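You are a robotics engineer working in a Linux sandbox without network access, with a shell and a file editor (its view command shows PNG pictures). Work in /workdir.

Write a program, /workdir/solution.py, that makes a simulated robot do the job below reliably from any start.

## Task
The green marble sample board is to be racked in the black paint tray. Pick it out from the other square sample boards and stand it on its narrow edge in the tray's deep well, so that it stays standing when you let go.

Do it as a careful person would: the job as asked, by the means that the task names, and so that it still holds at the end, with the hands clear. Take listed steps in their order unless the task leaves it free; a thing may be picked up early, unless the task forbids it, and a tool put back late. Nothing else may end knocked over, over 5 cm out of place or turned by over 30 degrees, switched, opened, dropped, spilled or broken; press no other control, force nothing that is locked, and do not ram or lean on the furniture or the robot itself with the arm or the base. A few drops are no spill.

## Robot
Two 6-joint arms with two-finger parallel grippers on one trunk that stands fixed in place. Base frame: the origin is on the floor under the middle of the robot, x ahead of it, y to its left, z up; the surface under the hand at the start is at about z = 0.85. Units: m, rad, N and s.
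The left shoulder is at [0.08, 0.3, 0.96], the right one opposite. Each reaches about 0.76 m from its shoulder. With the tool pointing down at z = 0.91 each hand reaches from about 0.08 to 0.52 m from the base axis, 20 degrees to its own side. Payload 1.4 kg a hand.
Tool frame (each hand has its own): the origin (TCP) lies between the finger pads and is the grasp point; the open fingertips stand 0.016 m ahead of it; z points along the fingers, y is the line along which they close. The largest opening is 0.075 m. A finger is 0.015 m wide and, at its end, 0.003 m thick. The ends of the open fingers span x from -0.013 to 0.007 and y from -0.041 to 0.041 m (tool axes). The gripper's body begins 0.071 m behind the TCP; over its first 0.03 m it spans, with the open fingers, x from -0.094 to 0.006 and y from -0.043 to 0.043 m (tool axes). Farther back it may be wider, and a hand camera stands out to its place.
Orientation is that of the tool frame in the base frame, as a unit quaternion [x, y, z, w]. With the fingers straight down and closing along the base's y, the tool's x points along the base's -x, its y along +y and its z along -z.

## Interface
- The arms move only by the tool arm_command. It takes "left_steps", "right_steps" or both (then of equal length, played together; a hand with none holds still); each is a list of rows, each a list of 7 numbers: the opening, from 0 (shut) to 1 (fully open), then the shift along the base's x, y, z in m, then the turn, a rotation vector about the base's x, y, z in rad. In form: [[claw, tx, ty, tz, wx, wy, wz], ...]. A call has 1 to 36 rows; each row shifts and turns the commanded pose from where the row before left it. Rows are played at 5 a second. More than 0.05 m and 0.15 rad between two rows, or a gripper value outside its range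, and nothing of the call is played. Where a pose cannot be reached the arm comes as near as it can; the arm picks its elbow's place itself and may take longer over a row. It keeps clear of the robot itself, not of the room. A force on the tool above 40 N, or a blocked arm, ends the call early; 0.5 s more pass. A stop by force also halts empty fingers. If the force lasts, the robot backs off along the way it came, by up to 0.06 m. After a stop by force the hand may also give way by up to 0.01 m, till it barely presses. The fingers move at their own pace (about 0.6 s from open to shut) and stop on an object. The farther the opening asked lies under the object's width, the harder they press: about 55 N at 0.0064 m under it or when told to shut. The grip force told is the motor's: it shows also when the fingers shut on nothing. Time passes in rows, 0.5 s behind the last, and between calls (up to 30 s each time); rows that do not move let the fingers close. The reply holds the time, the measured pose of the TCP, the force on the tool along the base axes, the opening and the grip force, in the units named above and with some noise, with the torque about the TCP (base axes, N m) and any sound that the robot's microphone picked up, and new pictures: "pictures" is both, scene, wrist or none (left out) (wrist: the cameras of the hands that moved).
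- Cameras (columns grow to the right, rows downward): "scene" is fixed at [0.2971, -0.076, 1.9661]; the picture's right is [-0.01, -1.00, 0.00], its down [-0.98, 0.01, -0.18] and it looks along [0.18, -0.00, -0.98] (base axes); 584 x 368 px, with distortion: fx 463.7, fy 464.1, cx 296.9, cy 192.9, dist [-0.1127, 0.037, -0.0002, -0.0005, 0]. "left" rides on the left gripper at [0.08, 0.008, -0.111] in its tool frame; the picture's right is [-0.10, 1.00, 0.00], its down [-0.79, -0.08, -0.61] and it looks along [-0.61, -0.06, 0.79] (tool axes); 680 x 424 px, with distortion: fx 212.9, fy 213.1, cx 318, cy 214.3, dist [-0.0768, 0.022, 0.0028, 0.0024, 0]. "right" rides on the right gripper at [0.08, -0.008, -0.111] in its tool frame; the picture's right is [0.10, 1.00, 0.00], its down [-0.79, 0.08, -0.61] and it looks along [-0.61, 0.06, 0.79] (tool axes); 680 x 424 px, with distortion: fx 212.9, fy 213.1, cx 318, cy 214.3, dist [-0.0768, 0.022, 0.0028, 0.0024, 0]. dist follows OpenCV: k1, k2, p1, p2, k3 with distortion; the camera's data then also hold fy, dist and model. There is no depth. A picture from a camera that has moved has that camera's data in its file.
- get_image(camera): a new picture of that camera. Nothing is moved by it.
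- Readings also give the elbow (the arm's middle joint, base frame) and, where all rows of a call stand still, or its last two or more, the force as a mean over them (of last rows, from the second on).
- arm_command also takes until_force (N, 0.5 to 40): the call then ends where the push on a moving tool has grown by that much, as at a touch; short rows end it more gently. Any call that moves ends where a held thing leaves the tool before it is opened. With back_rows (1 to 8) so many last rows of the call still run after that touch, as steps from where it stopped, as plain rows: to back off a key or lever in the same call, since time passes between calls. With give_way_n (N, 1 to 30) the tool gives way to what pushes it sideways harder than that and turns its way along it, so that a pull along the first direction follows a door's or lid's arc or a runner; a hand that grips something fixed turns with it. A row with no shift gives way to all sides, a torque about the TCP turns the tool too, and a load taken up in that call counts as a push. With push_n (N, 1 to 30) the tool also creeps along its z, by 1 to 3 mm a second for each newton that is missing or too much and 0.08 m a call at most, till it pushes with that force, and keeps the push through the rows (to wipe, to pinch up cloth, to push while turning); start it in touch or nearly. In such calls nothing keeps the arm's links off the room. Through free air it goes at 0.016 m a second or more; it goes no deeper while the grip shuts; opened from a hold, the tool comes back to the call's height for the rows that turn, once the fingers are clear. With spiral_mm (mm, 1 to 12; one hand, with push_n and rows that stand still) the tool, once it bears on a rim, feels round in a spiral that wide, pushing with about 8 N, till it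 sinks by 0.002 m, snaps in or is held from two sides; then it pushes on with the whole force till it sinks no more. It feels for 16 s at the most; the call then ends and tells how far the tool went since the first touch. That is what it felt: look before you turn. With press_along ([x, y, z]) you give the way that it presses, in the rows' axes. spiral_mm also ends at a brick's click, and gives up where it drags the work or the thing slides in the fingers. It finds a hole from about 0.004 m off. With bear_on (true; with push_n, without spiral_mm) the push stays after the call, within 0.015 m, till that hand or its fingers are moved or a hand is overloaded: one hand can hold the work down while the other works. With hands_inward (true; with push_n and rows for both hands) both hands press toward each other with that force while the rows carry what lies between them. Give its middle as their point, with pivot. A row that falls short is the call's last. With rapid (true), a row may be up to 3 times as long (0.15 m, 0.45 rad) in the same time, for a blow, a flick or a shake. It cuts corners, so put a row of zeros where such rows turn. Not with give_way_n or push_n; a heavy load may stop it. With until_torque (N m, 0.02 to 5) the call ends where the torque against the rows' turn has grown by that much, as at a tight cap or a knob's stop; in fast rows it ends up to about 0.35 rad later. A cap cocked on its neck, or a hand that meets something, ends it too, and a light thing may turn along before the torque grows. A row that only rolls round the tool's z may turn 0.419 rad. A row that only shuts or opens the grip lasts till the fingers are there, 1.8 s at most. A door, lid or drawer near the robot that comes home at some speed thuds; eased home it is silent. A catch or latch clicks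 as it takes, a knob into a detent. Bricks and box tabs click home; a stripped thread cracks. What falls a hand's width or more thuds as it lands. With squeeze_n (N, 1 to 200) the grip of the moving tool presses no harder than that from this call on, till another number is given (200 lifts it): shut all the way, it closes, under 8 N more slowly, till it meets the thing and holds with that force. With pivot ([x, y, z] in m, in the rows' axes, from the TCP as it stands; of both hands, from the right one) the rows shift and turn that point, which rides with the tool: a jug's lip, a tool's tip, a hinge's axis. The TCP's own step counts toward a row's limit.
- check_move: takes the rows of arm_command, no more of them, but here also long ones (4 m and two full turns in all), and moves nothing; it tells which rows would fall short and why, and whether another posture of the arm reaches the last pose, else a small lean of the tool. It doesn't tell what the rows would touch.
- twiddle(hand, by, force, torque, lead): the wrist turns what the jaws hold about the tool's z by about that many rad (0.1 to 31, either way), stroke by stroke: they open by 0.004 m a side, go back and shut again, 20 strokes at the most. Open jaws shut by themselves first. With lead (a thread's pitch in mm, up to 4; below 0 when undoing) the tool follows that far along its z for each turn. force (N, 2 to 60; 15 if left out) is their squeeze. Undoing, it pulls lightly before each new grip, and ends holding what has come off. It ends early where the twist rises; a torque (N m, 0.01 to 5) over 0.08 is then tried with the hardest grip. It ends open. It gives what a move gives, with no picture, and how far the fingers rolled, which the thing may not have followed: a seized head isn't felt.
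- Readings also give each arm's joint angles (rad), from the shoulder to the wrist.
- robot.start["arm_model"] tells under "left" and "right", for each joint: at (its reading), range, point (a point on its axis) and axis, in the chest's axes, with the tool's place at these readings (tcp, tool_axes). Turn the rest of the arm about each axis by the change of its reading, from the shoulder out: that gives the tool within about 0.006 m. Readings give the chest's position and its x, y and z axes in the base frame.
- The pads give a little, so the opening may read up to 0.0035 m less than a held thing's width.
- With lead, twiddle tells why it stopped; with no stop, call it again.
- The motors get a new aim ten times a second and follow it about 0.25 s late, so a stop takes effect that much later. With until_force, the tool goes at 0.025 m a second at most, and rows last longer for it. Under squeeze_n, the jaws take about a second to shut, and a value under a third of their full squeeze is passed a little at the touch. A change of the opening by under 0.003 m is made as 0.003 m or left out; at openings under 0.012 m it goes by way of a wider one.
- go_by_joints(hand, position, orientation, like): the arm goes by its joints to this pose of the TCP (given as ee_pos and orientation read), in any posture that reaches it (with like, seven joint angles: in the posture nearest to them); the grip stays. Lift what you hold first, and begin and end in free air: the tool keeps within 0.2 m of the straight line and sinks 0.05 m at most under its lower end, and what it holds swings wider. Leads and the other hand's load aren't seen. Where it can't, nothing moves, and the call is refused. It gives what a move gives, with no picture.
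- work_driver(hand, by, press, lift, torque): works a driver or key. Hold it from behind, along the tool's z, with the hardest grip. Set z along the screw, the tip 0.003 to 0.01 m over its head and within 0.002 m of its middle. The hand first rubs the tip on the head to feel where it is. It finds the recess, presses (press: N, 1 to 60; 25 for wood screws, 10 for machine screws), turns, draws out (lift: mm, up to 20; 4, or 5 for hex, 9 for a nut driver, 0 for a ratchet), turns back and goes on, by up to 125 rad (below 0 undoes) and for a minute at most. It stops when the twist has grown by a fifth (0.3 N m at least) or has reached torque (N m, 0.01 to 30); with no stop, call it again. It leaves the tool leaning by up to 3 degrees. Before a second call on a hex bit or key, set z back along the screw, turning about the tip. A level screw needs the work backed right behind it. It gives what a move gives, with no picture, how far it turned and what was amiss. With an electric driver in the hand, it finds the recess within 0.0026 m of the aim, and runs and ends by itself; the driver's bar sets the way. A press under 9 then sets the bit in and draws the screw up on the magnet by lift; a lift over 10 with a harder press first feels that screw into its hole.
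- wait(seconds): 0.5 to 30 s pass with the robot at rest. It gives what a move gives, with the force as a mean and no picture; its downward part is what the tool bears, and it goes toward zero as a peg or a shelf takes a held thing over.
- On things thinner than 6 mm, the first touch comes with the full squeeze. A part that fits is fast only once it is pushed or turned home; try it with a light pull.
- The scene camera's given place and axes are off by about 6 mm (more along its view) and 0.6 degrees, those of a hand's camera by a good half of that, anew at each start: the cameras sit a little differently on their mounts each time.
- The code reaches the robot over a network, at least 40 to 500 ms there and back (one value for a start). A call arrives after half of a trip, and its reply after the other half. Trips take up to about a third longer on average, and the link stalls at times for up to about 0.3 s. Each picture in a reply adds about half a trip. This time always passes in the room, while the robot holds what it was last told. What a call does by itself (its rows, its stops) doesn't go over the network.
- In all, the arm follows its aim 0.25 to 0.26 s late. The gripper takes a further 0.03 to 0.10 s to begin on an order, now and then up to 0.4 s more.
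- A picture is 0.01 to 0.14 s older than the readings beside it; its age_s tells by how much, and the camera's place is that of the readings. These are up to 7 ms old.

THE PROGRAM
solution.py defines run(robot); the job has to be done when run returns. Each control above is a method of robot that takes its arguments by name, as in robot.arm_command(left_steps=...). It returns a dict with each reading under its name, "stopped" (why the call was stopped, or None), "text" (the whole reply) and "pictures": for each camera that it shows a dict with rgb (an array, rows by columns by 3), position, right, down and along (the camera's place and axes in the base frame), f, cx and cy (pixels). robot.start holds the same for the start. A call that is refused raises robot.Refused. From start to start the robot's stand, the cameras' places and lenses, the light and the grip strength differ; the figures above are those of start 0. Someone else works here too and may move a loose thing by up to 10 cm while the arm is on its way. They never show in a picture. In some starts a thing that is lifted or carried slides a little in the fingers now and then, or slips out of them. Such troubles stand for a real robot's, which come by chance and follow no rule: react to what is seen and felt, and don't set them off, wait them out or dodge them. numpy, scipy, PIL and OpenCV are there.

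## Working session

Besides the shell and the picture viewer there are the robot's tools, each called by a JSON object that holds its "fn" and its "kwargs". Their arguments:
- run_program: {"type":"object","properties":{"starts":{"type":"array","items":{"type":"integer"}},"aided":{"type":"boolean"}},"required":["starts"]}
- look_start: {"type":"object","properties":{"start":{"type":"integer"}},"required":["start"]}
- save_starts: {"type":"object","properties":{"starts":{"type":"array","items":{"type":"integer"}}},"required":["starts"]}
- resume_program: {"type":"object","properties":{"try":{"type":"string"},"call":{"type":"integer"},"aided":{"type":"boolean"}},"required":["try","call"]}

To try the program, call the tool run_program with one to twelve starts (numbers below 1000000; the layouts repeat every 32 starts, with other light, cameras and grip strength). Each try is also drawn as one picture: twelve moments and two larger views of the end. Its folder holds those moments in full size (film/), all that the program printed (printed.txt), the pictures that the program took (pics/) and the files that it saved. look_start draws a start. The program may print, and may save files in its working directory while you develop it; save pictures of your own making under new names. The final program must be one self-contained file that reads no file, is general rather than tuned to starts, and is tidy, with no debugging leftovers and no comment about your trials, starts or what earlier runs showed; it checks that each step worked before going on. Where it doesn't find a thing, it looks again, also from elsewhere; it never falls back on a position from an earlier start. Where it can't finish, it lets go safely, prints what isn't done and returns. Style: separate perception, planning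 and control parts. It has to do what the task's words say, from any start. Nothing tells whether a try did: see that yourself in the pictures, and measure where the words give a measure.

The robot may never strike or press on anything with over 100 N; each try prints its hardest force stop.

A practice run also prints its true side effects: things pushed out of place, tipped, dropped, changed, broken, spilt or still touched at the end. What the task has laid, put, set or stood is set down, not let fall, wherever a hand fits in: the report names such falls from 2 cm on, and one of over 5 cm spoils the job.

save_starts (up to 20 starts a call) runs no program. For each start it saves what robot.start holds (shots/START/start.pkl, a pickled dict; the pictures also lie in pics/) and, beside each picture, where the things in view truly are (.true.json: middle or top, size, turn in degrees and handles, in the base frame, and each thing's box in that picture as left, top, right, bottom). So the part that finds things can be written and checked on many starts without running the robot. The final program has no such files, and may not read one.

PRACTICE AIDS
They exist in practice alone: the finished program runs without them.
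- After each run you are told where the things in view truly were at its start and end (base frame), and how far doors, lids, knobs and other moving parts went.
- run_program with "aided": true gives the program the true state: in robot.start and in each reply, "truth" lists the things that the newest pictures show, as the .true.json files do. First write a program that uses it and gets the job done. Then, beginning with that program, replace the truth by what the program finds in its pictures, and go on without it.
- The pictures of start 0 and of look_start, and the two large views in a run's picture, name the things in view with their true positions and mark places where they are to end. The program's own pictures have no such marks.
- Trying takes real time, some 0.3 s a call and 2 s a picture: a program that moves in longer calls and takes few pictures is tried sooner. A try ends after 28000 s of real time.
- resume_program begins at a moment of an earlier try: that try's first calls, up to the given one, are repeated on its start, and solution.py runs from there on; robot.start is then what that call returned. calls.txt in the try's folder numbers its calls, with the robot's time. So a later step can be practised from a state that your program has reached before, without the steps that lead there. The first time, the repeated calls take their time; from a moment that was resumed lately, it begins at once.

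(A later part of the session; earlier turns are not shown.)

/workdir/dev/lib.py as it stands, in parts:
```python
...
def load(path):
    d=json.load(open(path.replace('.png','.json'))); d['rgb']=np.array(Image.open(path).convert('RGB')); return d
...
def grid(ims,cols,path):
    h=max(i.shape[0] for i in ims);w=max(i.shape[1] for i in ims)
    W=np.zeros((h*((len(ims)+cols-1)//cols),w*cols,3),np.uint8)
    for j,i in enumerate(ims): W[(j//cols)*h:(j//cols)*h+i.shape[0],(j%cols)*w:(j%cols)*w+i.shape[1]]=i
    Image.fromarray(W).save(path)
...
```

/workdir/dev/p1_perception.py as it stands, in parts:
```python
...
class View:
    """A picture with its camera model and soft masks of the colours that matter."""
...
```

View /workdir/pics/a.png

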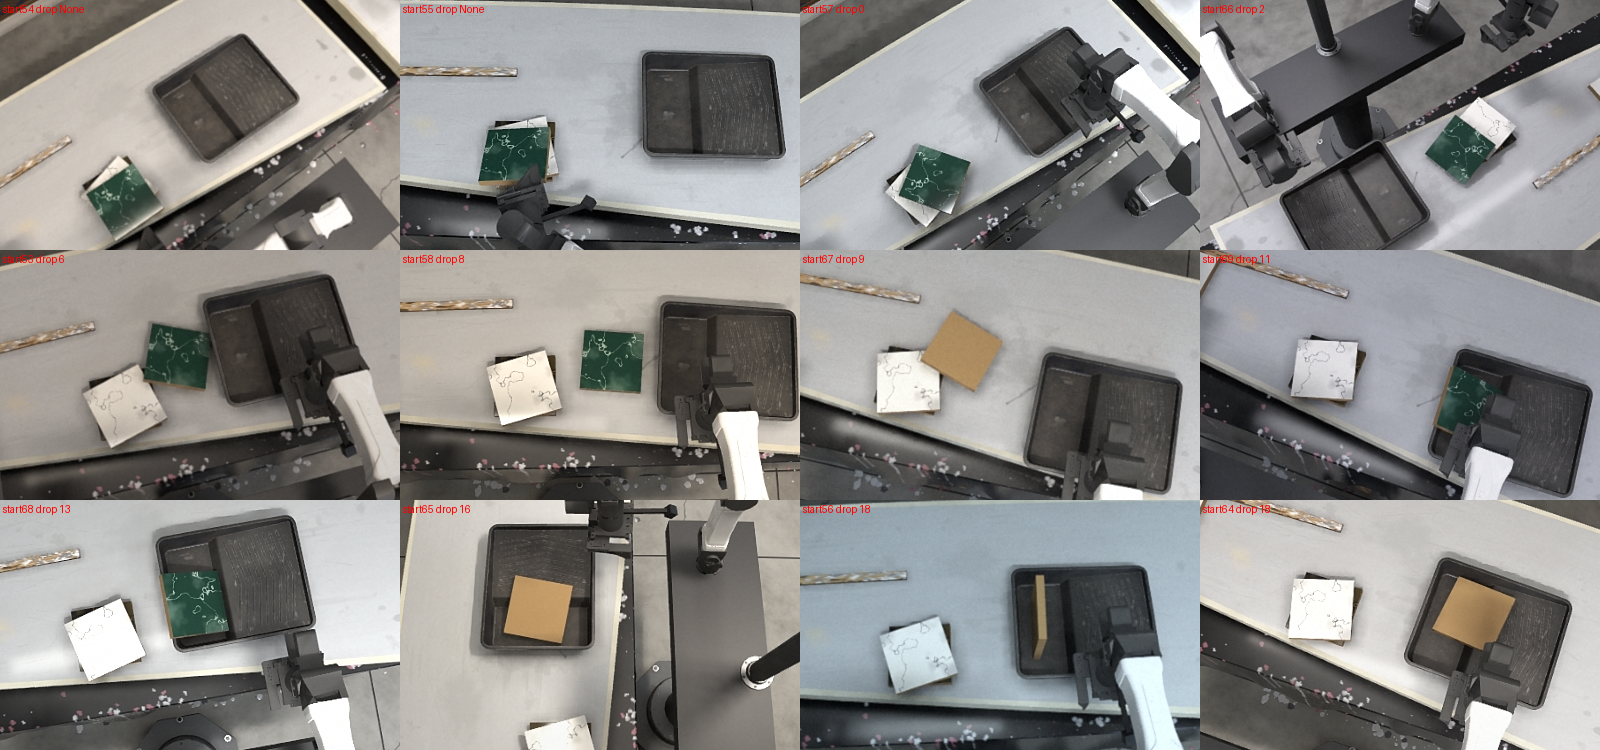

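```bash
cd /workdir; grep -v "^      T\|get_im" runs/014_start55/log.txt | sed -n '/== approach/,$p' | cut -c1-170 | grep "pick\|grasp\|scene\|sup \[\|#2"; cd dev; python3 - <<'EOF'
from lib import *
f=sorted(glob.glob('../runs/014_start54/pics/*right.png'))[-1]
d=load(f);v=View(d)
grid([d['rgb'],(v.colours*255).astype(np.uint8)[...,[1,0,2]]],2,'../pics/a.png')
EOF
```

```text
    pick ('[-34 -52   4]r[-94.2  66.  -46.2]', np.float64(0.044))
    scene tray [ 617 -349  850]r[-0.   0.   0.4]
    board [445 120 921]r[ 5.6 -1.9 -0.4] tips [[-81, -54, 105], [-103, -58, 49]] sup ['[ 23   1 -18]r[-0.   0.  20.3]', '[ 40   0 -36]r[-0.   0.   0.5]']
    pick ('[-46 -52   8]r[-94.2  66.  -46.2]', np.float64(0.03199999999999999))
    board [443 114 921]r[ 6.  -1.4 -0.6] tips [[-101, -38, 58], [-119, -41, 1]] sup ['[ 28  -1 -18]r[-0.  0. 15.]', '[ 39   0 -36]r[-0.   0.   0.4]']
    pick ('[-46 -52   8]r[-94.2  66.  -46.2]', np.float64(0.03199999999999999))
  #20 t31.7 r n6 cmd[ 0  0 60][0. 0. 0.] p[0.3991 0.0569 0.9755] w0.0178 F[-0.8, -0.9, -2.5] 
  #21 t32.9 r n3 cmd[4 5 6][ 5.9 -3.6 -1.1] p[0.3996 0.0599 0.972 ] w0.0178 F[-0.4, -0.9, 0.6] 
    grasp [-50 -57  -1]r[-78.1  54.8 -54.2] depth 0.0260 board [449 116 960]r[ 0.4 15.5 -0.9]
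  #23 wait {'seconds': 1.5}
```

View /workdir/pics/a.png

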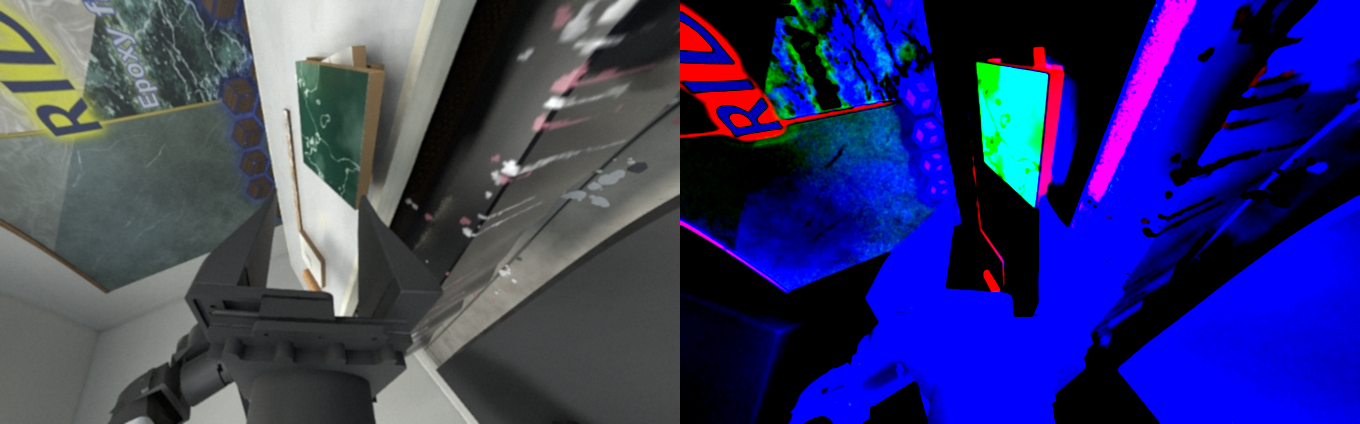

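```bash
cd /workdir/dev; wc -l p*.py; cat p0_head.py; cat p1_perception.py
```

```text
  116 p0_head.py
  390 p1_perception.py
  245 p2_planning.py
  293 p3_control.py
 1044 total
"""Rack the green marble sample board on its narrow edge in the paint tray's deep well.

The right hand takes the board by its faces where it overhangs what it lies on, turns it
upright, sets it on the floor of the well and lets go by degrees.  The arm's readings are
only roughly true, so every close move is steered by what the hand's camera sees.

Poses are 4 x 4 matrices in the base frame.  Board frame: origin in its middle, z out of the
marble face.  Tray frame: origin on the table under its middle, y toward the well, z up.
"""
import itertools

import cv2
import numpy as np
from scipy.spatial.transform import Rotation

TABLE_Z = 0.85
HALF_SIDE = 0.075
THICKNESS = 0.018
BOARD_HALF = np.array([HALF_SIDE, HALF_SIDE, THICKNESS / 2])

TRAY_HALF = np.array([0.14, 0.17])
TRAY_HEIGHT = 0.065
WELL_MIDDLE = 0.096
WELL_HALF = np.array([0.12, 0.054])
WELL_FLOOR = 0.004

FULL_OPENING = 0.075
FINGERTIP = 0.016
CAMERA_PLACE = np.array([0.08, 0, -0.111])
CAMERA_AXIS = np.array([-0.61, 0, 0.79])
UP = np.array([0.0, 0.0, 1.0])


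# ======================================================================================
# Geometry
# ======================================================================================

def pose(position=(0, 0, 0), turn=(0, 0, 0)):
    """Pose from a position and a rotation vector; both may be stacks."""
    position, turn = np.broadcast_arrays(np.asarray(position, float), np.asarray(turn, float))
    out = np.zeros(position.shape[:-1] + (4, 4))
    out[..., :3, :3] = Rotation.from_rotvec(turn.reshape(-1, 3).copy()).as_matrix().reshape(
        position.shape + (3,))
    out[..., :3, 3] = position
    out[..., 3, 3] = 1
    return out


def pose_from_axes(position, x, y, z):
    out = np.eye(4)
    out[:3, :3] = Rotation.from_matrix(np.column_stack([x, y, z])).as_matrix()
    out[:3, 3] = position
    return out


def inverse(frame):
    return np.linalg.inv(frame)


def place(frame, points):
    """Points given in a frame (or in a stack of frames), expressed outside it."""
    return points @ np.swapaxes(frame[..., :3, :3], -1, -2) + frame[..., None, :3, 3]


def shifted(frame, shift):
    """The frame moved along the base axes."""
    out = frame.copy()
    out[..., :3, 3] += shift
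    return out


def difference(start, end):
    """Shift and turn, in base axes, that lead from one pose to another."""
    turn = end[..., :3, :3] @ np.swapaxes(start[..., :3, :3], -1, -2)
    return end[..., :3, 3] - start[..., :3, 3], Rotation.from_matrix(turn).as_rotvec()


def advanced(frame, shift, turn):
    """The pose that a shift and a turn in base axes lead to."""
    out = shifted(frame, shift)
    out[..., :3, :3] = Rotation.from_rotvec(turn).as_matrix() @ frame[..., :3, :3]
    return out


def length(vector):
    return np.linalg.norm(vector, axis=-1)


def unit(vector):
    return vector / np.maximum(length(vector)[..., None], 1e-9)


def ramp(value, zero_at, one_at):
    return np.clip((value - zero_at) / (one_at - zero_at), 0, 1)


def box_corners(half):
    return np.array(list(itertools.product((-1, 1), repeat=3))) * half


def box_distance(points, half):
    """Signed distance of points from a centred box, in as many dimensions as half has."""
    beyond = np.abs(points[..., :len(half)]) - half
    return length(np.maximum(beyond, 0)) + np.minimum(beyond.max(axis=-1), 0)


def finger_points(opening, side):
    """Corners of one wedge-shaped finger in the tool frame: tip, knuckle and root."""
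    points = np.array([[-0.013, 0, FINGERTIP], [0.007, 0, FINGERTIP],
                       [-0.013, 0.003, FINGERTIP], [0.007, 0.003, FINGERTIP],
                       [-0.012, 0.036, -0.04], [-0.06, 0.036, -0.04],
                       [-0.005, 0, -0.071], [-0.08, 0, -0.071], [-0.005, 0.012, -0.071]])
    points[:, 1] = side * (points[:, 1] + opening / 2)
    return points


# ======================================================================================
# Perception
# ======================================================================================

GREEN, BROWN, DARK = range(3)


class View:
    """A picture with its camera model and soft masks of the colours that matter."""

    def __init__(self, picture):
        self.frame = pose_from_axes(picture["position"], picture["right"], picture["down"],
                                    picture["along"])
        self.focal = np.array([picture["f"], picture.get("fy", picture["f"])])
        self.centre = np.array([picture["cx"], picture["cy"]])
        self.distortion = np.asarray(picture.get("dist", np.zeros(5)), float)
        rgb = cv2.GaussianBlur(np.asarray(picture["rgb"], np.float32), (0, 0), 0.6)
        self.rgb = rgb / self._table_colour(rgb)
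        red, green, blue = np.moveaxis(cv2.GaussianBlur(self.rgb, (0, 0), 0.6), -1, 0)
        total = red + green + blue + 0.15
        self.colours = np.dstack([
            ramp((green - red) / total, 0.015, 0.06) * ramp((green - blue) / total, -0.02, 0.005),
            ramp((red - blue) / total, 0.055, 0.11),
            ramp(total, 1.95, 1.35)]).astype(np.float32)
        self.clear = np.ones(total.shape, np.float32)

    @staticmethod
    def _table_colour(rgb):
        """The light grey that fills most of the bright part of the picture."""
        pixels = rgb[::3, ::3].reshape(-1, 3)
        level = pixels.sum(axis=1)
        low, high = np.percentile(level, [82, 97])
        return np.median(pixels[(level >= low) & (level <= high)], axis=0)

    def project(self, points):
        """Pixels of base-frame points; points behind the camera land far outside."""
        local = (points - self.frame[:3, 3]) @ self.frame[:3, :3]
        depth = np.maximum(local[..., 2], 1e-3)
        x, y = np.clip(local[..., 0] / depth, -4, 4), np.clip(local[..., 1] / depth, -4, 4)
        k1, k2, p1, p2, k3 = self.distortion
        r2 = x * x + y * y
        gain = 1 + r2 * (k1 + r2 * (k2 + r2 * k3))
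        bent = np.stack([x * gain + 2 * p1 * x * y + p2 * (r2 + 2 * x * x),
                         y * gain + p1 * (r2 + 2 * y * y) + 2 * p2 * x * y], axis=-1)
        return bent * self.focal + self.centre

    def hide(self, points, margin=3):
        """Leave out of all fits what lies behind the convex hull of these points."""
        hull = cv2.convexHull(np.clip(self.project(points), -2000, 2000).astype(np.int32))
        cv2.fillConvexPoly(self.clear, hull, 0)
        cv2.polylines(self.clear, [hull], True, 0, 2 * margin + 1)

    def hide_gripper(self, tool, opening, margin=3):
        for side in (-1, 1):
            self.hide(place(tool, finger_points(opening, side)), margin)
        self.hide(place(tool, box_corners([0.05, 0.06, 0.035]) + [-0.046, 0, -0.103]), margin)

    def top_view(self, image, height, origin, cells, cell):
        """An image of this camera laid flat on a level plane; rows run along x, columns y."""
        x, y = np.meshgrid(np.arange(cells[0]), np.arange(cells[1]), indexing="ij")
        points = np.stack([origin[0] + x * cell, origin[1] + y * cell, 0 * x + height], axis=-1)
        return look_up(image, self.project(points))


def look_up(image, pixels):
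    """Bilinear samples of an image; zero outside it."""
    grid = np.clip(pixels, -9, 9999).reshape(-1, pixels.shape[-2], 2).astype(np.float32)
    values = cv2.remap(image, grid, None, cv2.INTER_LINEAR, borderMode=cv2.BORDER_CONSTANT)
    return values.reshape(pixels.shape[:-1] + image.shape[2:])


class Outline:
    """Sample points on the edges of a model, each with the colour that lies inside it.

    `alone` is 1 where that colour has to end at the edge and 0 where it may go on."""

    def __init__(self):
        self.points, self.along, self.inward = np.zeros((3, 0, 3))
        self.colour, self.edge = np.zeros((2, 0), int)
        self.alone = np.zeros(0)

    def add(self, start, end, count, inward, colour, alone, name):
        share = (np.arange(count)[:, None] + 0.5) / count
        self.points = np.vstack([self.points, start + share * (end - start)])
        self.along = np.vstack([self.along, np.tile(unit(end - start), (count, 1))])
        self.inward = np.vstack([self.inward, np.tile(inward, (count, 1))])
        self.colour = np.append(self.colour, [colour] * count)
        self.alone = np.append(self.alone, [alone] * count)
        self.edge = np.append(self.edge, [name] * count)

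    def in_picture(self, view, frame):
        """Pixels, outward normals, and pixels per metre across each edge."""
        pixels = view.project(place(frame, self.points))
        tangent = unit(view.project(place(frame, self.points + 1e-3 * self.along)) - pixels)
        inward = view.project(place(frame, self.points + 1e-3 * self.inward)) - pixels
        normal = np.column_stack([tangent[:, 1], -tangent[:, 0]])
        across = (normal * inward).sum(axis=1)
        return pixels, normal * np.where(across > 0, -1, 1)[:, None], np.abs(across) * 1e3


def board_outline(view, frame):
    """The board's edges that this camera can see."""
    eye = place(inverse(frame), view.frame[None, :3, 3])[0]
    scale = view.focal[0] / length(eye)

    def breadth(axis, side):
        facing = (side * eye[axis] - BOARD_HALF[axis]) / length(eye)
        return facing * scale * (2 * HALF_SIDE if axis == 2 else THICKNESS)

    outline = Outline()
    axes = np.eye(3)
    faces = list(itertools.product(range(3), (-1, 1)))
    for name, (first, second) in enumerate(itertools.combinations(faces, 2)):
        if first[0] == second[0]:
            continue
        if second == (2, 1) and breadth(*second) > 12:
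            face, other, colour, alone = second, first, GREEN, 1
        else:
            face, other = (first, second) if breadth(*first) >= breadth(*second) else (second, first)
            if breadth(*face) < 3:
                continue
            colour = GREEN if face == (2, 1) else BROWN
            alone = 1 if other == (2, 1) else 0.4 if breadth(*other) < 3 else 0
        middle = (axes[face[0]] * face[1] + axes[other[0]] * other[1]) * BOARD_HALF
        axis = 3 - face[0] - other[0]
        reach = axes[axis] * (BOARD_HALF[axis] - 0.003)
        outline.add(middle - reach, middle + reach, 6 if axis == 2 else 24,
                    -other[1] * axes[other[0]], colour, alone, name)
    return outline


def tray_outline(view, frame):
    """The straight parts of the tray's silhouette: on each side its rim or its foot."""
    eye = place(inverse(frame), view.frame[None, :3, 3])[0]
    profile = np.array([[-0.002, TRAY_HEIGHT], [0, TRAY_HEIGHT - 0.003], [0, TRAY_HEIGHT - 0.006],
                        [-0.018, 0]])
    outline = Outline()
    axes = np.eye(3)
    for name, (axis, side) in enumerate(itertools.product(range(2), (-1, 1))):
        out = TRAY_HALF[axis] + profile[:, 0]
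        widest = np.argmax(np.arctan2(out - side * eye[axis], eye[2] - profile[:, 1]))
        middle = side * out[widest] * axes[axis] + profile[widest, 1] * UP
        reach = axes[1 - axis] * (TRAY_HALF[1 - axis] - 0.03)
        outline.add(middle - reach, middle + reach, 36, -side * axes[axis], DARK, 1, name)
    return outline


def search_pose(view, model, frame, spread):
    """Annealed random search for the pose at which the model's colours fit best.

    spread holds the expected error as shifts and turns along the model's own axes."""
    random = np.random.default_rng(0)
    spread = np.asarray(spread, float)
    mean, covariance = np.zeros(6), np.diag(spread ** 2)
    for blur in (4.0, 3.0, 2.5, 2.0, 1.5, 1.2):
        current = frame @ pose(mean[:3], mean[3:])
        outline = model(view, current)
        if not len(outline.points):
            break
        _, _, scale = outline.in_picture(view, current)
        step = np.minimum(1.3 * blur / np.maximum(scale, 1), 0.03)[:, None] * outline.inward
        colours = cv2.GaussianBlur(view.colours * view.clear[..., None], (0, 0), blur * 0.7)
        offsets = random.multivariate_normal(mean, covariance, 900)
        frames = frame @ pose(offsets[:, :3], offsets[:, 3:])
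        index = np.arange(len(outline.points))
        inside, outside = (
            look_up(colours, view.project(place(frames, points)))[:, index, outline.colour]
            for points in (outline.points + step, outline.points - step))
        score = np.maximum(inside - outline.alone * outside, 0).mean(axis=1)
        score -= 0.004 * ((offsets / spread) ** 2).sum(axis=1)
        best = offsets[np.argsort(-score)[:40]]
        mean, covariance = best.mean(axis=0), 1.5 * np.cov(best.T) + np.diag((0.05 * spread) ** 2)
    return frame @ pose(mean[:3], mean[3:])


def match_edges(view, outline, frame, reach):
    """For each sample, the nearest fitting edge in the picture and how sure it is."""
    pixels, normal, _ = outline.in_picture(view, frame)
    steps = np.arange(-reach - 3, reach + 3.1, 0.5)
    lines = pixels[:, None] + steps[:, None] * normal[:, None]
    sideways = (normal[:, ::-1] * [1, -1])[:, None]
    profile = sum(look_up(view.rgb, lines + side * sideways) for side in (-1, 0, 1)) / 3
    index = np.arange(len(pixels))
    colour = look_up(view.colours, lines)[index, :, outline.colour]
    clear = look_up(view.clear, lines)
    clear = np.minimum(clear[:, :-10], clear[:, 10:]) > 0.99
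    contrast = length(profile[:, 6:-4] - profile[:, 4:-6])
    gate = colour[:, :-10] - outline.alone[:, None] * colour[:, 10:]
    steps = steps[5:-5]
    peaks = np.zeros(contrast.shape, bool)
    peaks[:, 1:-1] = (contrast[:, 1:-1] >= contrast[:, :-2]) & (contrast[:, 1:-1] > contrast[:, 2:])
    strength = peaks * clear * np.maximum(gate, 0) * contrast / (contrast + 0.04)
    best = np.argmax(strength * np.exp(-0.5 * (steps / reach) ** 2), axis=1).clip(1, len(steps) - 2)
    before, at, after = (contrast[index, best + k] for k in (-1, 0, 1))
    offset = steps[best] + 0.25 * np.clip((after - before) / (2 * at - before - after + 1e-9), -1, 1)
    in_view = clear[:, len(steps) // 2]
    return pixels + offset[:, None] * normal, normal, ramp(strength[index, best], 0.1, 0.4), in_view


class Fit:
    """A fitted pose, with the share and the number of samples that found their edge."""

    def __init__(self, frame, edge, found, in_view):
        self.frame = frame
        self.count = int(found.sum())
        self.share = self.count / max(int(in_view.sum()), self.count, 1)
        self.edges = sum(found[edge == name].mean() >= 0.25 for name in set(edge))


def refine_pose(view, model, start, prior, spread):
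    """Pull the model's edges onto those of the picture, held loosely to a prior pose."""
    frame = start
    spread = np.asarray(spread, float)
    nudges = pose(1e-4 * np.eye(6)[:, :3], 1e-4 * np.eye(6)[:, 3:])
    for reach in (7, 5, 4, 3, 2, 2):
        outline = model(view, frame)
        if not len(outline.points):
            return Fit(frame, *np.zeros((3, 0), bool))
        targets, normal, sureness, in_view = match_edges(view, outline, frame, reach)
        for _ in range(3):
            pixels = view.project(place(frame, outline.points))
            miss = ((targets - pixels) * normal).sum(axis=1)
            moved = view.project(place(frame @ nudges, outline.points)) - pixels
            slopes = (moved * normal).sum(axis=2).T / 1e-4
            weight = sureness / (1 + (miss / (0.3 * reach)) ** 2) ** 2
            back = np.concatenate(difference(np.eye(4), inverse(frame) @ prior))
            step = np.linalg.solve((slopes.T * weight) @ slopes + np.diag(spread ** -2),
                                   slopes.T @ (weight * miss) + back / spread ** 2)
            frame = frame @ pose(step[:3], step[3:])
    return Fit(frame, outline.edge, (sureness > 0.4) & (np.abs(miss) < 1.2), in_view)


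def fit_pose(view, model, guess, spread):
    """The better of two fits: one begun at the guess and one after a wide search."""
    starts = (guess, search_pose(view, model, guess, spread))
    return max((refine_pose(view, model, start, guess, spread) for start in starts),
               key=lambda fit: fit.count)


def rectangle_kernel(half, yaw, cell, weight_at):
    """A top-view filter whose weights depend on the signed distance from a rectangle."""
    size = int((length(half) + 0.02) / cell)
    x, y = np.mgrid[-size:size + 1, -size:size + 1] * cell
    local = np.stack([x * np.cos(yaw) + y * np.sin(yaw), y * np.cos(yaw) - x * np.sin(yaw)], -1)
    return weight_at(box_distance(local, half)).astype(np.float32)


def find_patch(view, colour, half, height, fill):
    """Level pose of the rectangle of a colour that stands out best on the bench."""
    origin, cells, cell = np.array([0.15, -0.7]), (200, 350), 0.004
    top = view.top_view(view.colours[..., colour] * view.clear, height, origin, cells, cell)

    def weight_at(distance):
        inside, rim, around = distance < 0, np.abs(distance + 0.005) < 0.005, np.abs(distance - 0.008) < 0.006
        return fill * inside / inside.sum() + rim / rim.sum() - around / around.sum()

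    best = (-np.inf, None)
    span = np.pi / 2 if half[0] == half[1] else np.pi
    for yaw in np.arange(-span / 2, span / 2, np.radians(4.5)):
        score = cv2.filter2D(top, -1, rectangle_kernel(half, yaw, cell, weight_at),
                             borderType=cv2.BORDER_CONSTANT)
        at = np.unravel_index(np.argmax(score), score.shape)
        if score[at] > best[0]:
            best = (score[at], pose([*(origin + cell * np.array(at)), height], yaw * UP))
    return best[1]


LEVEL = np.array([0.008, 0.008, 1e-4, 1e-3, 1e-3, 0.06])


def find_tray(view, earlier=None):
    """The tray as the overhead camera sees it, or None.

    The well is taken to be at the same end as in an earlier pose, if one is given."""
    guess = shifted(find_patch(view, DARK, TRAY_HALF, TABLE_Z + TRAY_HEIGHT, 0.3), -TRAY_HEIGHT * UP)
    fit = refine_pose(view, tray_outline, guess, guess, LEVEL + 0.01 * np.eye(6)[2])
    if fit.share < 0.45 or fit.edges < 3:
        return None
    tray = shifted(fit.frame, (TABLE_Z - fit.frame[2, 3]) * UP)
    both_ways = tray, tray @ pose(turn=np.pi * UP)
    if earlier is not None:
        return max(both_ways, key=lambda frame: frame[:3, 1] @ earlier[:3, 1])
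    return max(both_ways, key=lambda frame: step_darkness(view, frame))


def step_darkness(view, tray):
    """How much darker than the floors on both sides the step from ramp to well appears."""
    across = np.arange(-0.004, 0.066, 0.002)
    points = np.array([[[x, y, 0.02] for y in across] for x in np.linspace(-0.1, 0.1, 21)])
    level = np.median(look_up(view.rgb, view.project(place(tray, points))).mean(axis=-1), axis=0)
    return min(level[:6].mean(), level[-6:].mean()) - np.sort(level[8:-8])[:6].mean()


def find_board(view, height):
    """The green board lying face up with its middle at this height, or None."""
    guess = find_patch(view, GREEN, BOARD_HALF[:2], height + THICKNESS / 2, 0.6)
    guess = shifted(guess, -THICKNESS / 2 * UP)
    fit = refine_pose(view, board_outline, guess, guess, LEVEL)
    return fit.frame if colour_share(view, fit.frame, GREEN) > 0.25 and fit.edges >= 2 else None


def colour_share(view, board, colour):
    """The part of the board's marble face that shows a colour."""
    grid = np.linspace(-0.065, 0.065, 14)
    points = np.array([[x, y, THICKNESS / 2] for x in grid for y in grid])
    return look_up(view.colours, view.project(place(board, points)))[:, colour].mean()


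class Supports:
    """The two layers of boards under the green one, found in its frame.

    Rays from the hand's camera are cast through two squares, which are moved until their
    sides cover just the brown that shows below the green board."""

    def __init__(self):
        self.squares = np.zeros((2, 3))
        self.crossings = np.zeros((2, 4, 0, 2), np.float32)
        self.brown, self.light = np.zeros((2, 0))

    @property
    def frames(self):
        return [pose([x, y, -THICKNESS * (layer + 1)], yaw * UP)
                for layer, (x, y, yaw) in enumerate(self.squares)]

    def add_view(self, view, board):
        eye = place(inverse(board), view.frame[None, :3, 3])[0]
        grid = np.arange(-0.16, 0.16, 0.004)
        points = np.array([[x, y, -1.5 * THICKNESS] for x in grid for y in grid])
        heights = THICKNESS * (0.5 - np.arange(3)[:, None] - np.linspace(0, 1, 4))[..., None, None]
        crossings = (eye + (points - eye) * (heights - eye[2]) / (points[:, 2:] - eye[2]))[..., :2]
        pixels = view.project(place(board, points))
        seen = (look_up(view.clear, pixels) > 0.99) & ~self._hits(crossings[0], np.zeros((1, 3)))[1][0]
        brightness = look_up(view.rgb, pixels).mean(axis=1)
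        self.crossings = np.concatenate([self.crossings, crossings[1:, :, seen].astype(np.float32)], axis=2)
        self.brown = np.append(self.brown, look_up(view.colours, pixels)[seen, BROWN])
        self.light = np.append(self.light, ramp(brightness[seen], 0.4, 0.6))
        self._fit()

    @staticmethod
    def _hits(crossings, squares):
        """Which rays meet the top of each square, and which meet it at all."""
        x, y, yaw = squares.T.astype(np.float32)[..., None, None]
        x, y = crossings[..., 0] - x, crossings[..., 1] - y
        inside = np.maximum(np.abs(x * np.cos(yaw) + y * np.sin(yaw)),
                            np.abs(y * np.cos(yaw) - x * np.sin(yaw))) < HALF_SIDE
        return inside[:, 0], inside.any(axis=1)

    def _agreement(self, upper, lower):
        tops = (-np.maximum(self.brown, 0.3 * (1 - self.light)),
                0.7 * self.brown - self.light * (1 - self.brown))
        total, free = 0, True
        for crossings, squares, on_top in zip(self.crossings, (upper, lower), tops):
            top, met = self._hits(crossings, squares)
            total = total + (free & top) @ on_top + (free & met & ~top) @ (2 * self.brown - 1)
            free = free & ~met
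        return total

    def _fit(self):
        random = np.random.default_rng(0)
        results = []
        for first, squares in enumerate((self.squares.copy(), np.zeros((2, 3)))):
            for turn, shrink in enumerate(np.repeat([1, 1, 0.4, 0.2, 0.1, 0.05, 0.03], 2)):
                layer = (first + turn) % 2
                tried = squares[layer] + random.normal(size=(200, 3)) * [0.04, 0.04, 0.4] * shrink
                tried[0] = squares[layer]
                tried[:, :2] = tried[:, :2].clip(-0.07, 0.07)
                score = self._agreement(*[tried if k == layer else squares[k:k + 1] for k in range(2)])
                score -= 300 * length(tried[:, :2]) + 300 * length(squares[1 - layer, :2])
                squares[layer] = tried[np.argmax(score)]
            results.append((score.max(), squares))
        self.squares = max(results, key=lambda result: result[0])[1]




ROUGHLY = np.array([0.02, 0.02, 0.015, 0.06, 0.06, 0.06])
CLOSELY = np.array([0.006, 0.006, 0.005, 0.025, 0.025, 0.025])
IN_HAND = np.array([0.012, 0.012, 0.003, 0.02, 0.02, 0.12])


def locate(view, model, guess, spreads, least_count):
    """The pose of a thing near a guess, searched for ever more widely; None if not seen."""
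    fits = []
    for spread in spreads:
        fit = fit_pose(view, model, guess, spread)
        if fit.edges >= 3 and fit.count >= least_count:
            fits.append(fit)
            if fit.share > 0.8:
                break
    return max(fits, key=lambda fit: fit.count).frame if fits else None
```

```bash
cd /workdir/dev; cat p2_planning.py
```

```text
# ======================================================================================
# Planning
# ======================================================================================

PICK_OPENING = 0.06
UNDER_GAP = 0.005
STAND_OFF = 0.04
LEAST_DEPTH = 0.014
LEAST_EASE = 0.04
CLEARANCE = 0.03


class Kinematics:
    """One arm's joints, from the model that the robot gives at the start."""

    def __init__(self, start, side):
        model = start["arm_model"][side]
        chest = pose_from_axes(start["chest position"], *start["chest axes"])
        used = length(np.array(model["axis"])) > 0.5
        self.axes = unit(np.array(model["axis"])[used]) @ chest[:3, :3].T
        self.points = place(chest, np.array(model["point"])[used])
        self.home = np.array(model["at"])[used]
        self.low, self.high = np.array(model["range"])[used].T
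        self.tool = chest @ pose_from_axes(model["tcp"], *model["tool_axes"])
        self.shoulder = self.points[1]

    def forward(self, joints):
        """Tool poses, joint places and joint axes for a stack of joint angles."""
        frames = np.tile(np.eye(4), (len(joints), 1, 1))
        points, axes = [], []
        for angle, point, axis in zip((joints - self.home).T, self.points, self.axes):
            points.append(frames[:, :3, :3] @ point + frames[:, :3, 3])
            axes.append(frames[:, :3, :3] @ axis)
            turn = pose(turn=angle[:, None] * axis)
            frames = frames @ shifted(turn, point - turn[:, :3, :3] @ point)
        return frames @ self.tool, np.stack(points, axis=1), np.stack(axes, axis=1)

    def solve(self, tools, reserve=0.0):
        """Joint angles that come nearest to a stack of tool poses, and what they miss by."""
        joints = np.tile(self.home, (len(tools), 1))
        for _ in range(20):
            reached, points, axes = self.forward(joints)
            shift, turn = difference(reached, tools)
            error = np.hstack([shift, 0.2 * turn])
            slopes = np.dstack([np.cross(axes, reached[:, None, :3, 3] - points), 0.2 * axes])
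            step = np.linalg.solve(slopes @ slopes.swapaxes(1, 2) + 1e-4 * np.eye(len(self.home)),
                                   slopes @ error[..., None])[..., 0]
            step /= np.maximum(np.abs(step).max(axis=1, keepdims=True) / 0.4, 1)
            joints = np.clip(joints + step, self.low + reserve, self.high - reserve)
        return joints, length(error)

    def ease(self, tools):
        """The room that the arm has left at these poses, in rad; below 0 out of reach.

        It counts the joints' limits and the wrist's height over the robot's chest plate."""
        joints, miss = self.solve(tools.reshape(-1, 4, 4))
        limits = np.minimum(joints - self.low, self.high - joints).min(axis=1)
        wrist = self.forward(joints)[1][:, 3] - self.shoulder
        plate = 5 * np.maximum(wrist[:, 0] - 0.12, wrist[:, 2] + 0.055)
        return (np.minimum(limits, plate) - 20 * miss).reshape(tools.shape[:-2])


class Bench:
    """Where the table top, the tray, the green board and the boards under it are."""

    def __init__(self, table, tray, board, others=()):
        self.table, self.tray, self.board, self.others = table, tray, board, list(others)

    def aligned(self, known, seen):
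        """All of it moved together, so that a known pose falls on the one now seen."""
        drift = seen @ inverse(known)
        return Bench(drift @ self.table, drift @ self.tray, drift @ self.board,
                     [drift @ other for other in self.others])

    def clearance(self, points, with_board=False):
        """For each set of points, the least distance from the things on the bench."""
        gaps = [place(inverse(self.table), points)[..., 2],
                box_distance(place(inverse(self.tray), points), np.append(TRAY_HALF, TRAY_HEIGHT))]
        for board in self.others + [self.board] * with_board:
            gaps.append(box_distance(place(inverse(board), points), BOARD_HALF))
        return np.min(gaps, axis=(0, -1))


def hand_skin(opening):
    """Points on the gripper's body, its wrist, camera and fingers, in the tool frame."""
    parts = [box_corners([0.05, 0.046, 0.02]) + [-0.044, 0, -0.091],
             box_corners([0.035, 0.035, 0.025]) + [-0.044, 0, -0.17],
             box_corners([0.022, 0.025, 0.022]) + CAMERA_PLACE]
    for side in (-1, 1):
        finger = finger_points(opening, side)
        parts += [finger] + [finger[2:4] + share * (finger[4:6] - finger[2:4])
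                             for share in (0.15, 0.35, 0.65)]
    return np.vstack(parts)


def board_skin(grasp):
    """Points on the rim of the held board, in the tool frame."""
    steps = np.linspace(-1, 1, 5)
    rim = [(x, y, z) for x in steps for y in steps for z in (-1, 1) if max(abs(x), abs(y)) == 1]
    return place(inverse(grasp), np.array(rim) * BOARD_HALF)


def combinations(*choices):
    """Every combination of the choices, as one array for each of them."""
    return np.array(list(itertools.product(*choices))).T


def about(axis, angle):
    return pose(turn=np.asarray(angle)[..., None] * np.eye(3)[axis])


def pinched(grasp):
    """A grasp (the tool in the board's frame) once the fingers lie flat on the faces."""
    ahead, across = unit(grasp[:3, 2] * [1, 1, 0]), np.sign(grasp[2, 1]) * UP
    return pose_from_axes(grasp[:3, 3] * [1, 1, 0], np.cross(across, ahead), across, ahead)


def grip_depth(grasp):
    """How far the fingertips reach in from the board's rim."""
    return -box_distance(place(grasp, np.array([[-0.003, 0, FINGERTIP]]))[0], BOARD_HALF[:2])


class Pick:
    """A way to take the board: the grasp, its depth, and the way out from the edge."""

    def __init__(self, grasp, depth, outward):
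        self.grasp, self.depth, self.outward = grasp, depth, outward

    def short_by(self, gap):
        """The tool in the board's frame with the fingertips this far before the edge."""
        return shifted(self.grasp, (self.depth + gap)[..., None] * self.outward)


def all_picks():
    """Pinches with one finger under an edge; the last axis runs from deep to shallow."""
    depths = np.arange(0.044, LEAST_DEPTH - 1e-6, -0.003)
    edge, roll, offset, yaw, pitch, depth = combinations(
        np.arange(4) * np.pi / 2, (0, np.pi), np.linspace(-0.048, 0.048, 9),
        np.radians([-40, -30, -20, -10, 0, 10, 20, 30, 40]), np.radians([14, 20, 26, 32]), depths)
    level = pose_from_axes([0, 0, 0], [0, -1, 0], [0, 0, -1], [1, 0, 0])
    lower_tip = np.column_stack([depth - HALF_SIDE, offset, -THICKNESS / 2 - UNDER_GAP - depth * np.tan(pitch)])
    back = np.column_stack([0.003 + 0 * roll, -np.cos(roll) * PICK_OPENING / 2, 0 * roll - FINGERTIP])
    grasp = (about(2, edge) @ pose(lower_tip) @ about(2, yaw) @ about(1, pitch) @ level
             @ about(2, roll) @ pose(back))
    outward = -about(2, edge)[:, :3, 0]
    shape = (-1, len(depths))
    return Pick(grasp.reshape(*shape, 4, 4), depth.reshape(shape), outward.reshape(*shape, 3))


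def plan_pick(arm, bench, near=None):
    """The deepest pinch that is clear, in easy reach and fit for racking, or None.

    With `near`, a grasp, pinches that are like it are preferred."""
    picks = all_picks()
    skin = hand_skin(PICK_OPENING)
    gaps = bench.clearance(place(bench.board @ picks.short_by(-picks.depth - 0.003), skin))
    clear = np.logical_and.accumulate(gaps[:, ::-1] > 0, axis=1).sum(axis=1)
    index = np.flatnonzero(clear), -clear[clear > 0]
    picks = Pick(picks.grasp[index], picks.depth[index], picks.outward[index])
    if not len(picks.depth):
        return None
    tools = bench.board @ np.array([picks.grasp, picks.short_by(0), picks.short_by(STAND_OFF)])
    ease = arm.ease(tools).min(axis=0)
    room = Bench(pose(), bench.tray, bench.board).clearance(place(tools, skin)).min(axis=0)
    facing = -picks.outward @ bench.board[0, :3]
    score = (picks.depth / 0.008 + 6 * np.minimum(ease, 0.25) + np.minimum(room, 0.025) / 0.02
             + 1.5 * facing - 5 * np.abs(picks.grasp[:, 2, 2]))
    if near is not None:
        shift, turn = difference(picks.grasp, near)
        score -= length(shift) / 0.03 + length(turn) / 0.3
    reachable = np.flatnonzero((ease > LEAST_EASE) & (room > 0.008))
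    shortlist = reachable[np.argsort(-score[reachable])[:200]]
    if not len(shortlist):
        return None
    _, merit = best_racking(arm, bench, np.array([pinched(picks.grasp[k]) for k in shortlist]))
    if not np.isfinite(merit.max()):
        return None
    best = shortlist[np.argmax(score[shortlist] + merit)]
    return Pick(picks.grasp[best], picks.depth[best], picks.outward[best])


def best_racking(arm, bench, grasps):
    """For each grasp, the best upright pose of the board in the tray's frame, and its merit."""
    along, yaw, face, edge = combinations((-0.022, 0, 0.022), (-0.2, 0, 0.2), (-np.pi / 2, np.pi / 2),
                                          np.arange(4) * np.pi / 2)
    middle = np.column_stack([along, WELL_MIDDLE + 0 * along, WELL_FLOOR + HALF_SIDE + 0 * along])
    stands = pose(middle) @ about(2, yaw) @ about(0, face) @ about(2, edge)
    tools = bench.tray @ stands @ grasps[:, None]
    from_above = (tools[..., 2, 2] < -0.3) & (tools[..., 2, 0] < 0.2)
    ease = np.full(from_above.shape, -1.0)
    usable = from_above & (bench.clearance(place(tools, hand_skin(FULL_OPENING))) > 0.01)
    if usable.any():
        ease[usable] = arm.ease(np.array([tools[usable], shifted(tools[usable], 0.04 * UP)])).min(axis=0)
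    lean = np.arccos(np.clip(-tools[..., 2, 2], -1, 1))
    merit = 8 * np.minimum(ease, 0.25) - 5 * np.maximum(lean - 0.6, 0) - 6 * np.abs(yaw) - 20 * np.abs(along)
    merit[ease < LEAST_EASE] = -np.inf
    return stands[np.argmax(merit, axis=1)], merit.max(axis=1)


def plan_hover(arm, bench, stand, grasp):
    """The tool's pose with the board over the well, leaning as little as the reach allows."""
    lean = np.radians([0, 7, -7, 14, -14, 21, -21, 28, -28])
    foot = HALF_SIDE * (np.cos(lean) + np.abs(np.sin(lean)) - 1)
    boards = shifted(stand @ about(2, lean), (TRAY_HEIGHT + CLEARANCE + foot)[:, None] * UP)
    tools = bench.tray @ boards @ grasp
    return tools[np.argmax(np.minimum(arm.ease(tools), 0.16) - 0.1 * np.abs(lean))]


def plan_look(arm, bench, pick, rise):
    """A pose this far above the way into a pinch, with the hand's camera aimed at the board."""
    before = shifted(bench.board @ pick.short_by(STAND_OFF + 0.01), rise * UP)
    swing, dip = combinations(np.linspace(-0.5, 0.5, 9), (0, 0.15, 0.3))
    looks = advanced(np.tile(before, (len(dip), 1, 1)), 0, dip[:, None] * unit(np.cross(UP, before[:3, 2])))
    looks = advanced(looks, 0, swing[:, None] * UP)
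    sight = unit(place(inverse(looks), bench.board[None, :3, 3])[:, 0] - CAMERA_PLACE)
    astray = np.maximum(np.arccos(np.clip(sight @ CAMERA_AXIS, -1, 1)) - 0.25, 0)
    room = np.minimum(bench.clearance(place(looks, hand_skin(PICK_OPENING))), 0.02)
    return looks[np.argmax(4 * np.minimum(arm.ease(looks), 0.15) + 50 * room - astray - 0.1 * (np.abs(swing) + dip))]


def joint_path(arm, start, end):
    """Tool poses between two others, along which the joints move evenly."""
    first, last = arm.solve(np.array([start, end]))[0]
    return arm.forward(np.linspace(first, last, int(np.abs(last - first).max() / 0.1) + 3))[0]


def carry_path(start, end, grasp):
    """Tool poses that take the board in from the table's edge, across, and only then upright."""
    first = start @ inverse(grasp)
    shift, turn = difference(first, end @ inverse(grasp))
    share = np.linspace(0, 1, 19)[:, None]
    boards = advanced(np.tile(first, (len(share), 1, 1)), shift * [1, 1, 0] * ramp(share, 0, np.array([0.3, 0.8, 1])),
                      turn * ramp(share, 0.4, 1))
    return boards @ grasp


def made_clear(arm, bench, path, skin, with_board):
    """The poses of a path, brought within reach and raised until they clear the bench."""
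    rises = np.arange(0, 0.16, 0.005)[:, None] * UP
    for _ in range(2):
        raised = shifted(np.repeat(path[:, None], len(rises), axis=1), rises)
        gaps = np.minimum(bench.clearance(place(raised, skin), with_board), CLEARANCE)
        path = raised[np.arange(len(path)), np.argmax(gaps, axis=1)]
        path = arm.forward(arm.solve(path, reserve=0.08)[0])[0]
    return path
```

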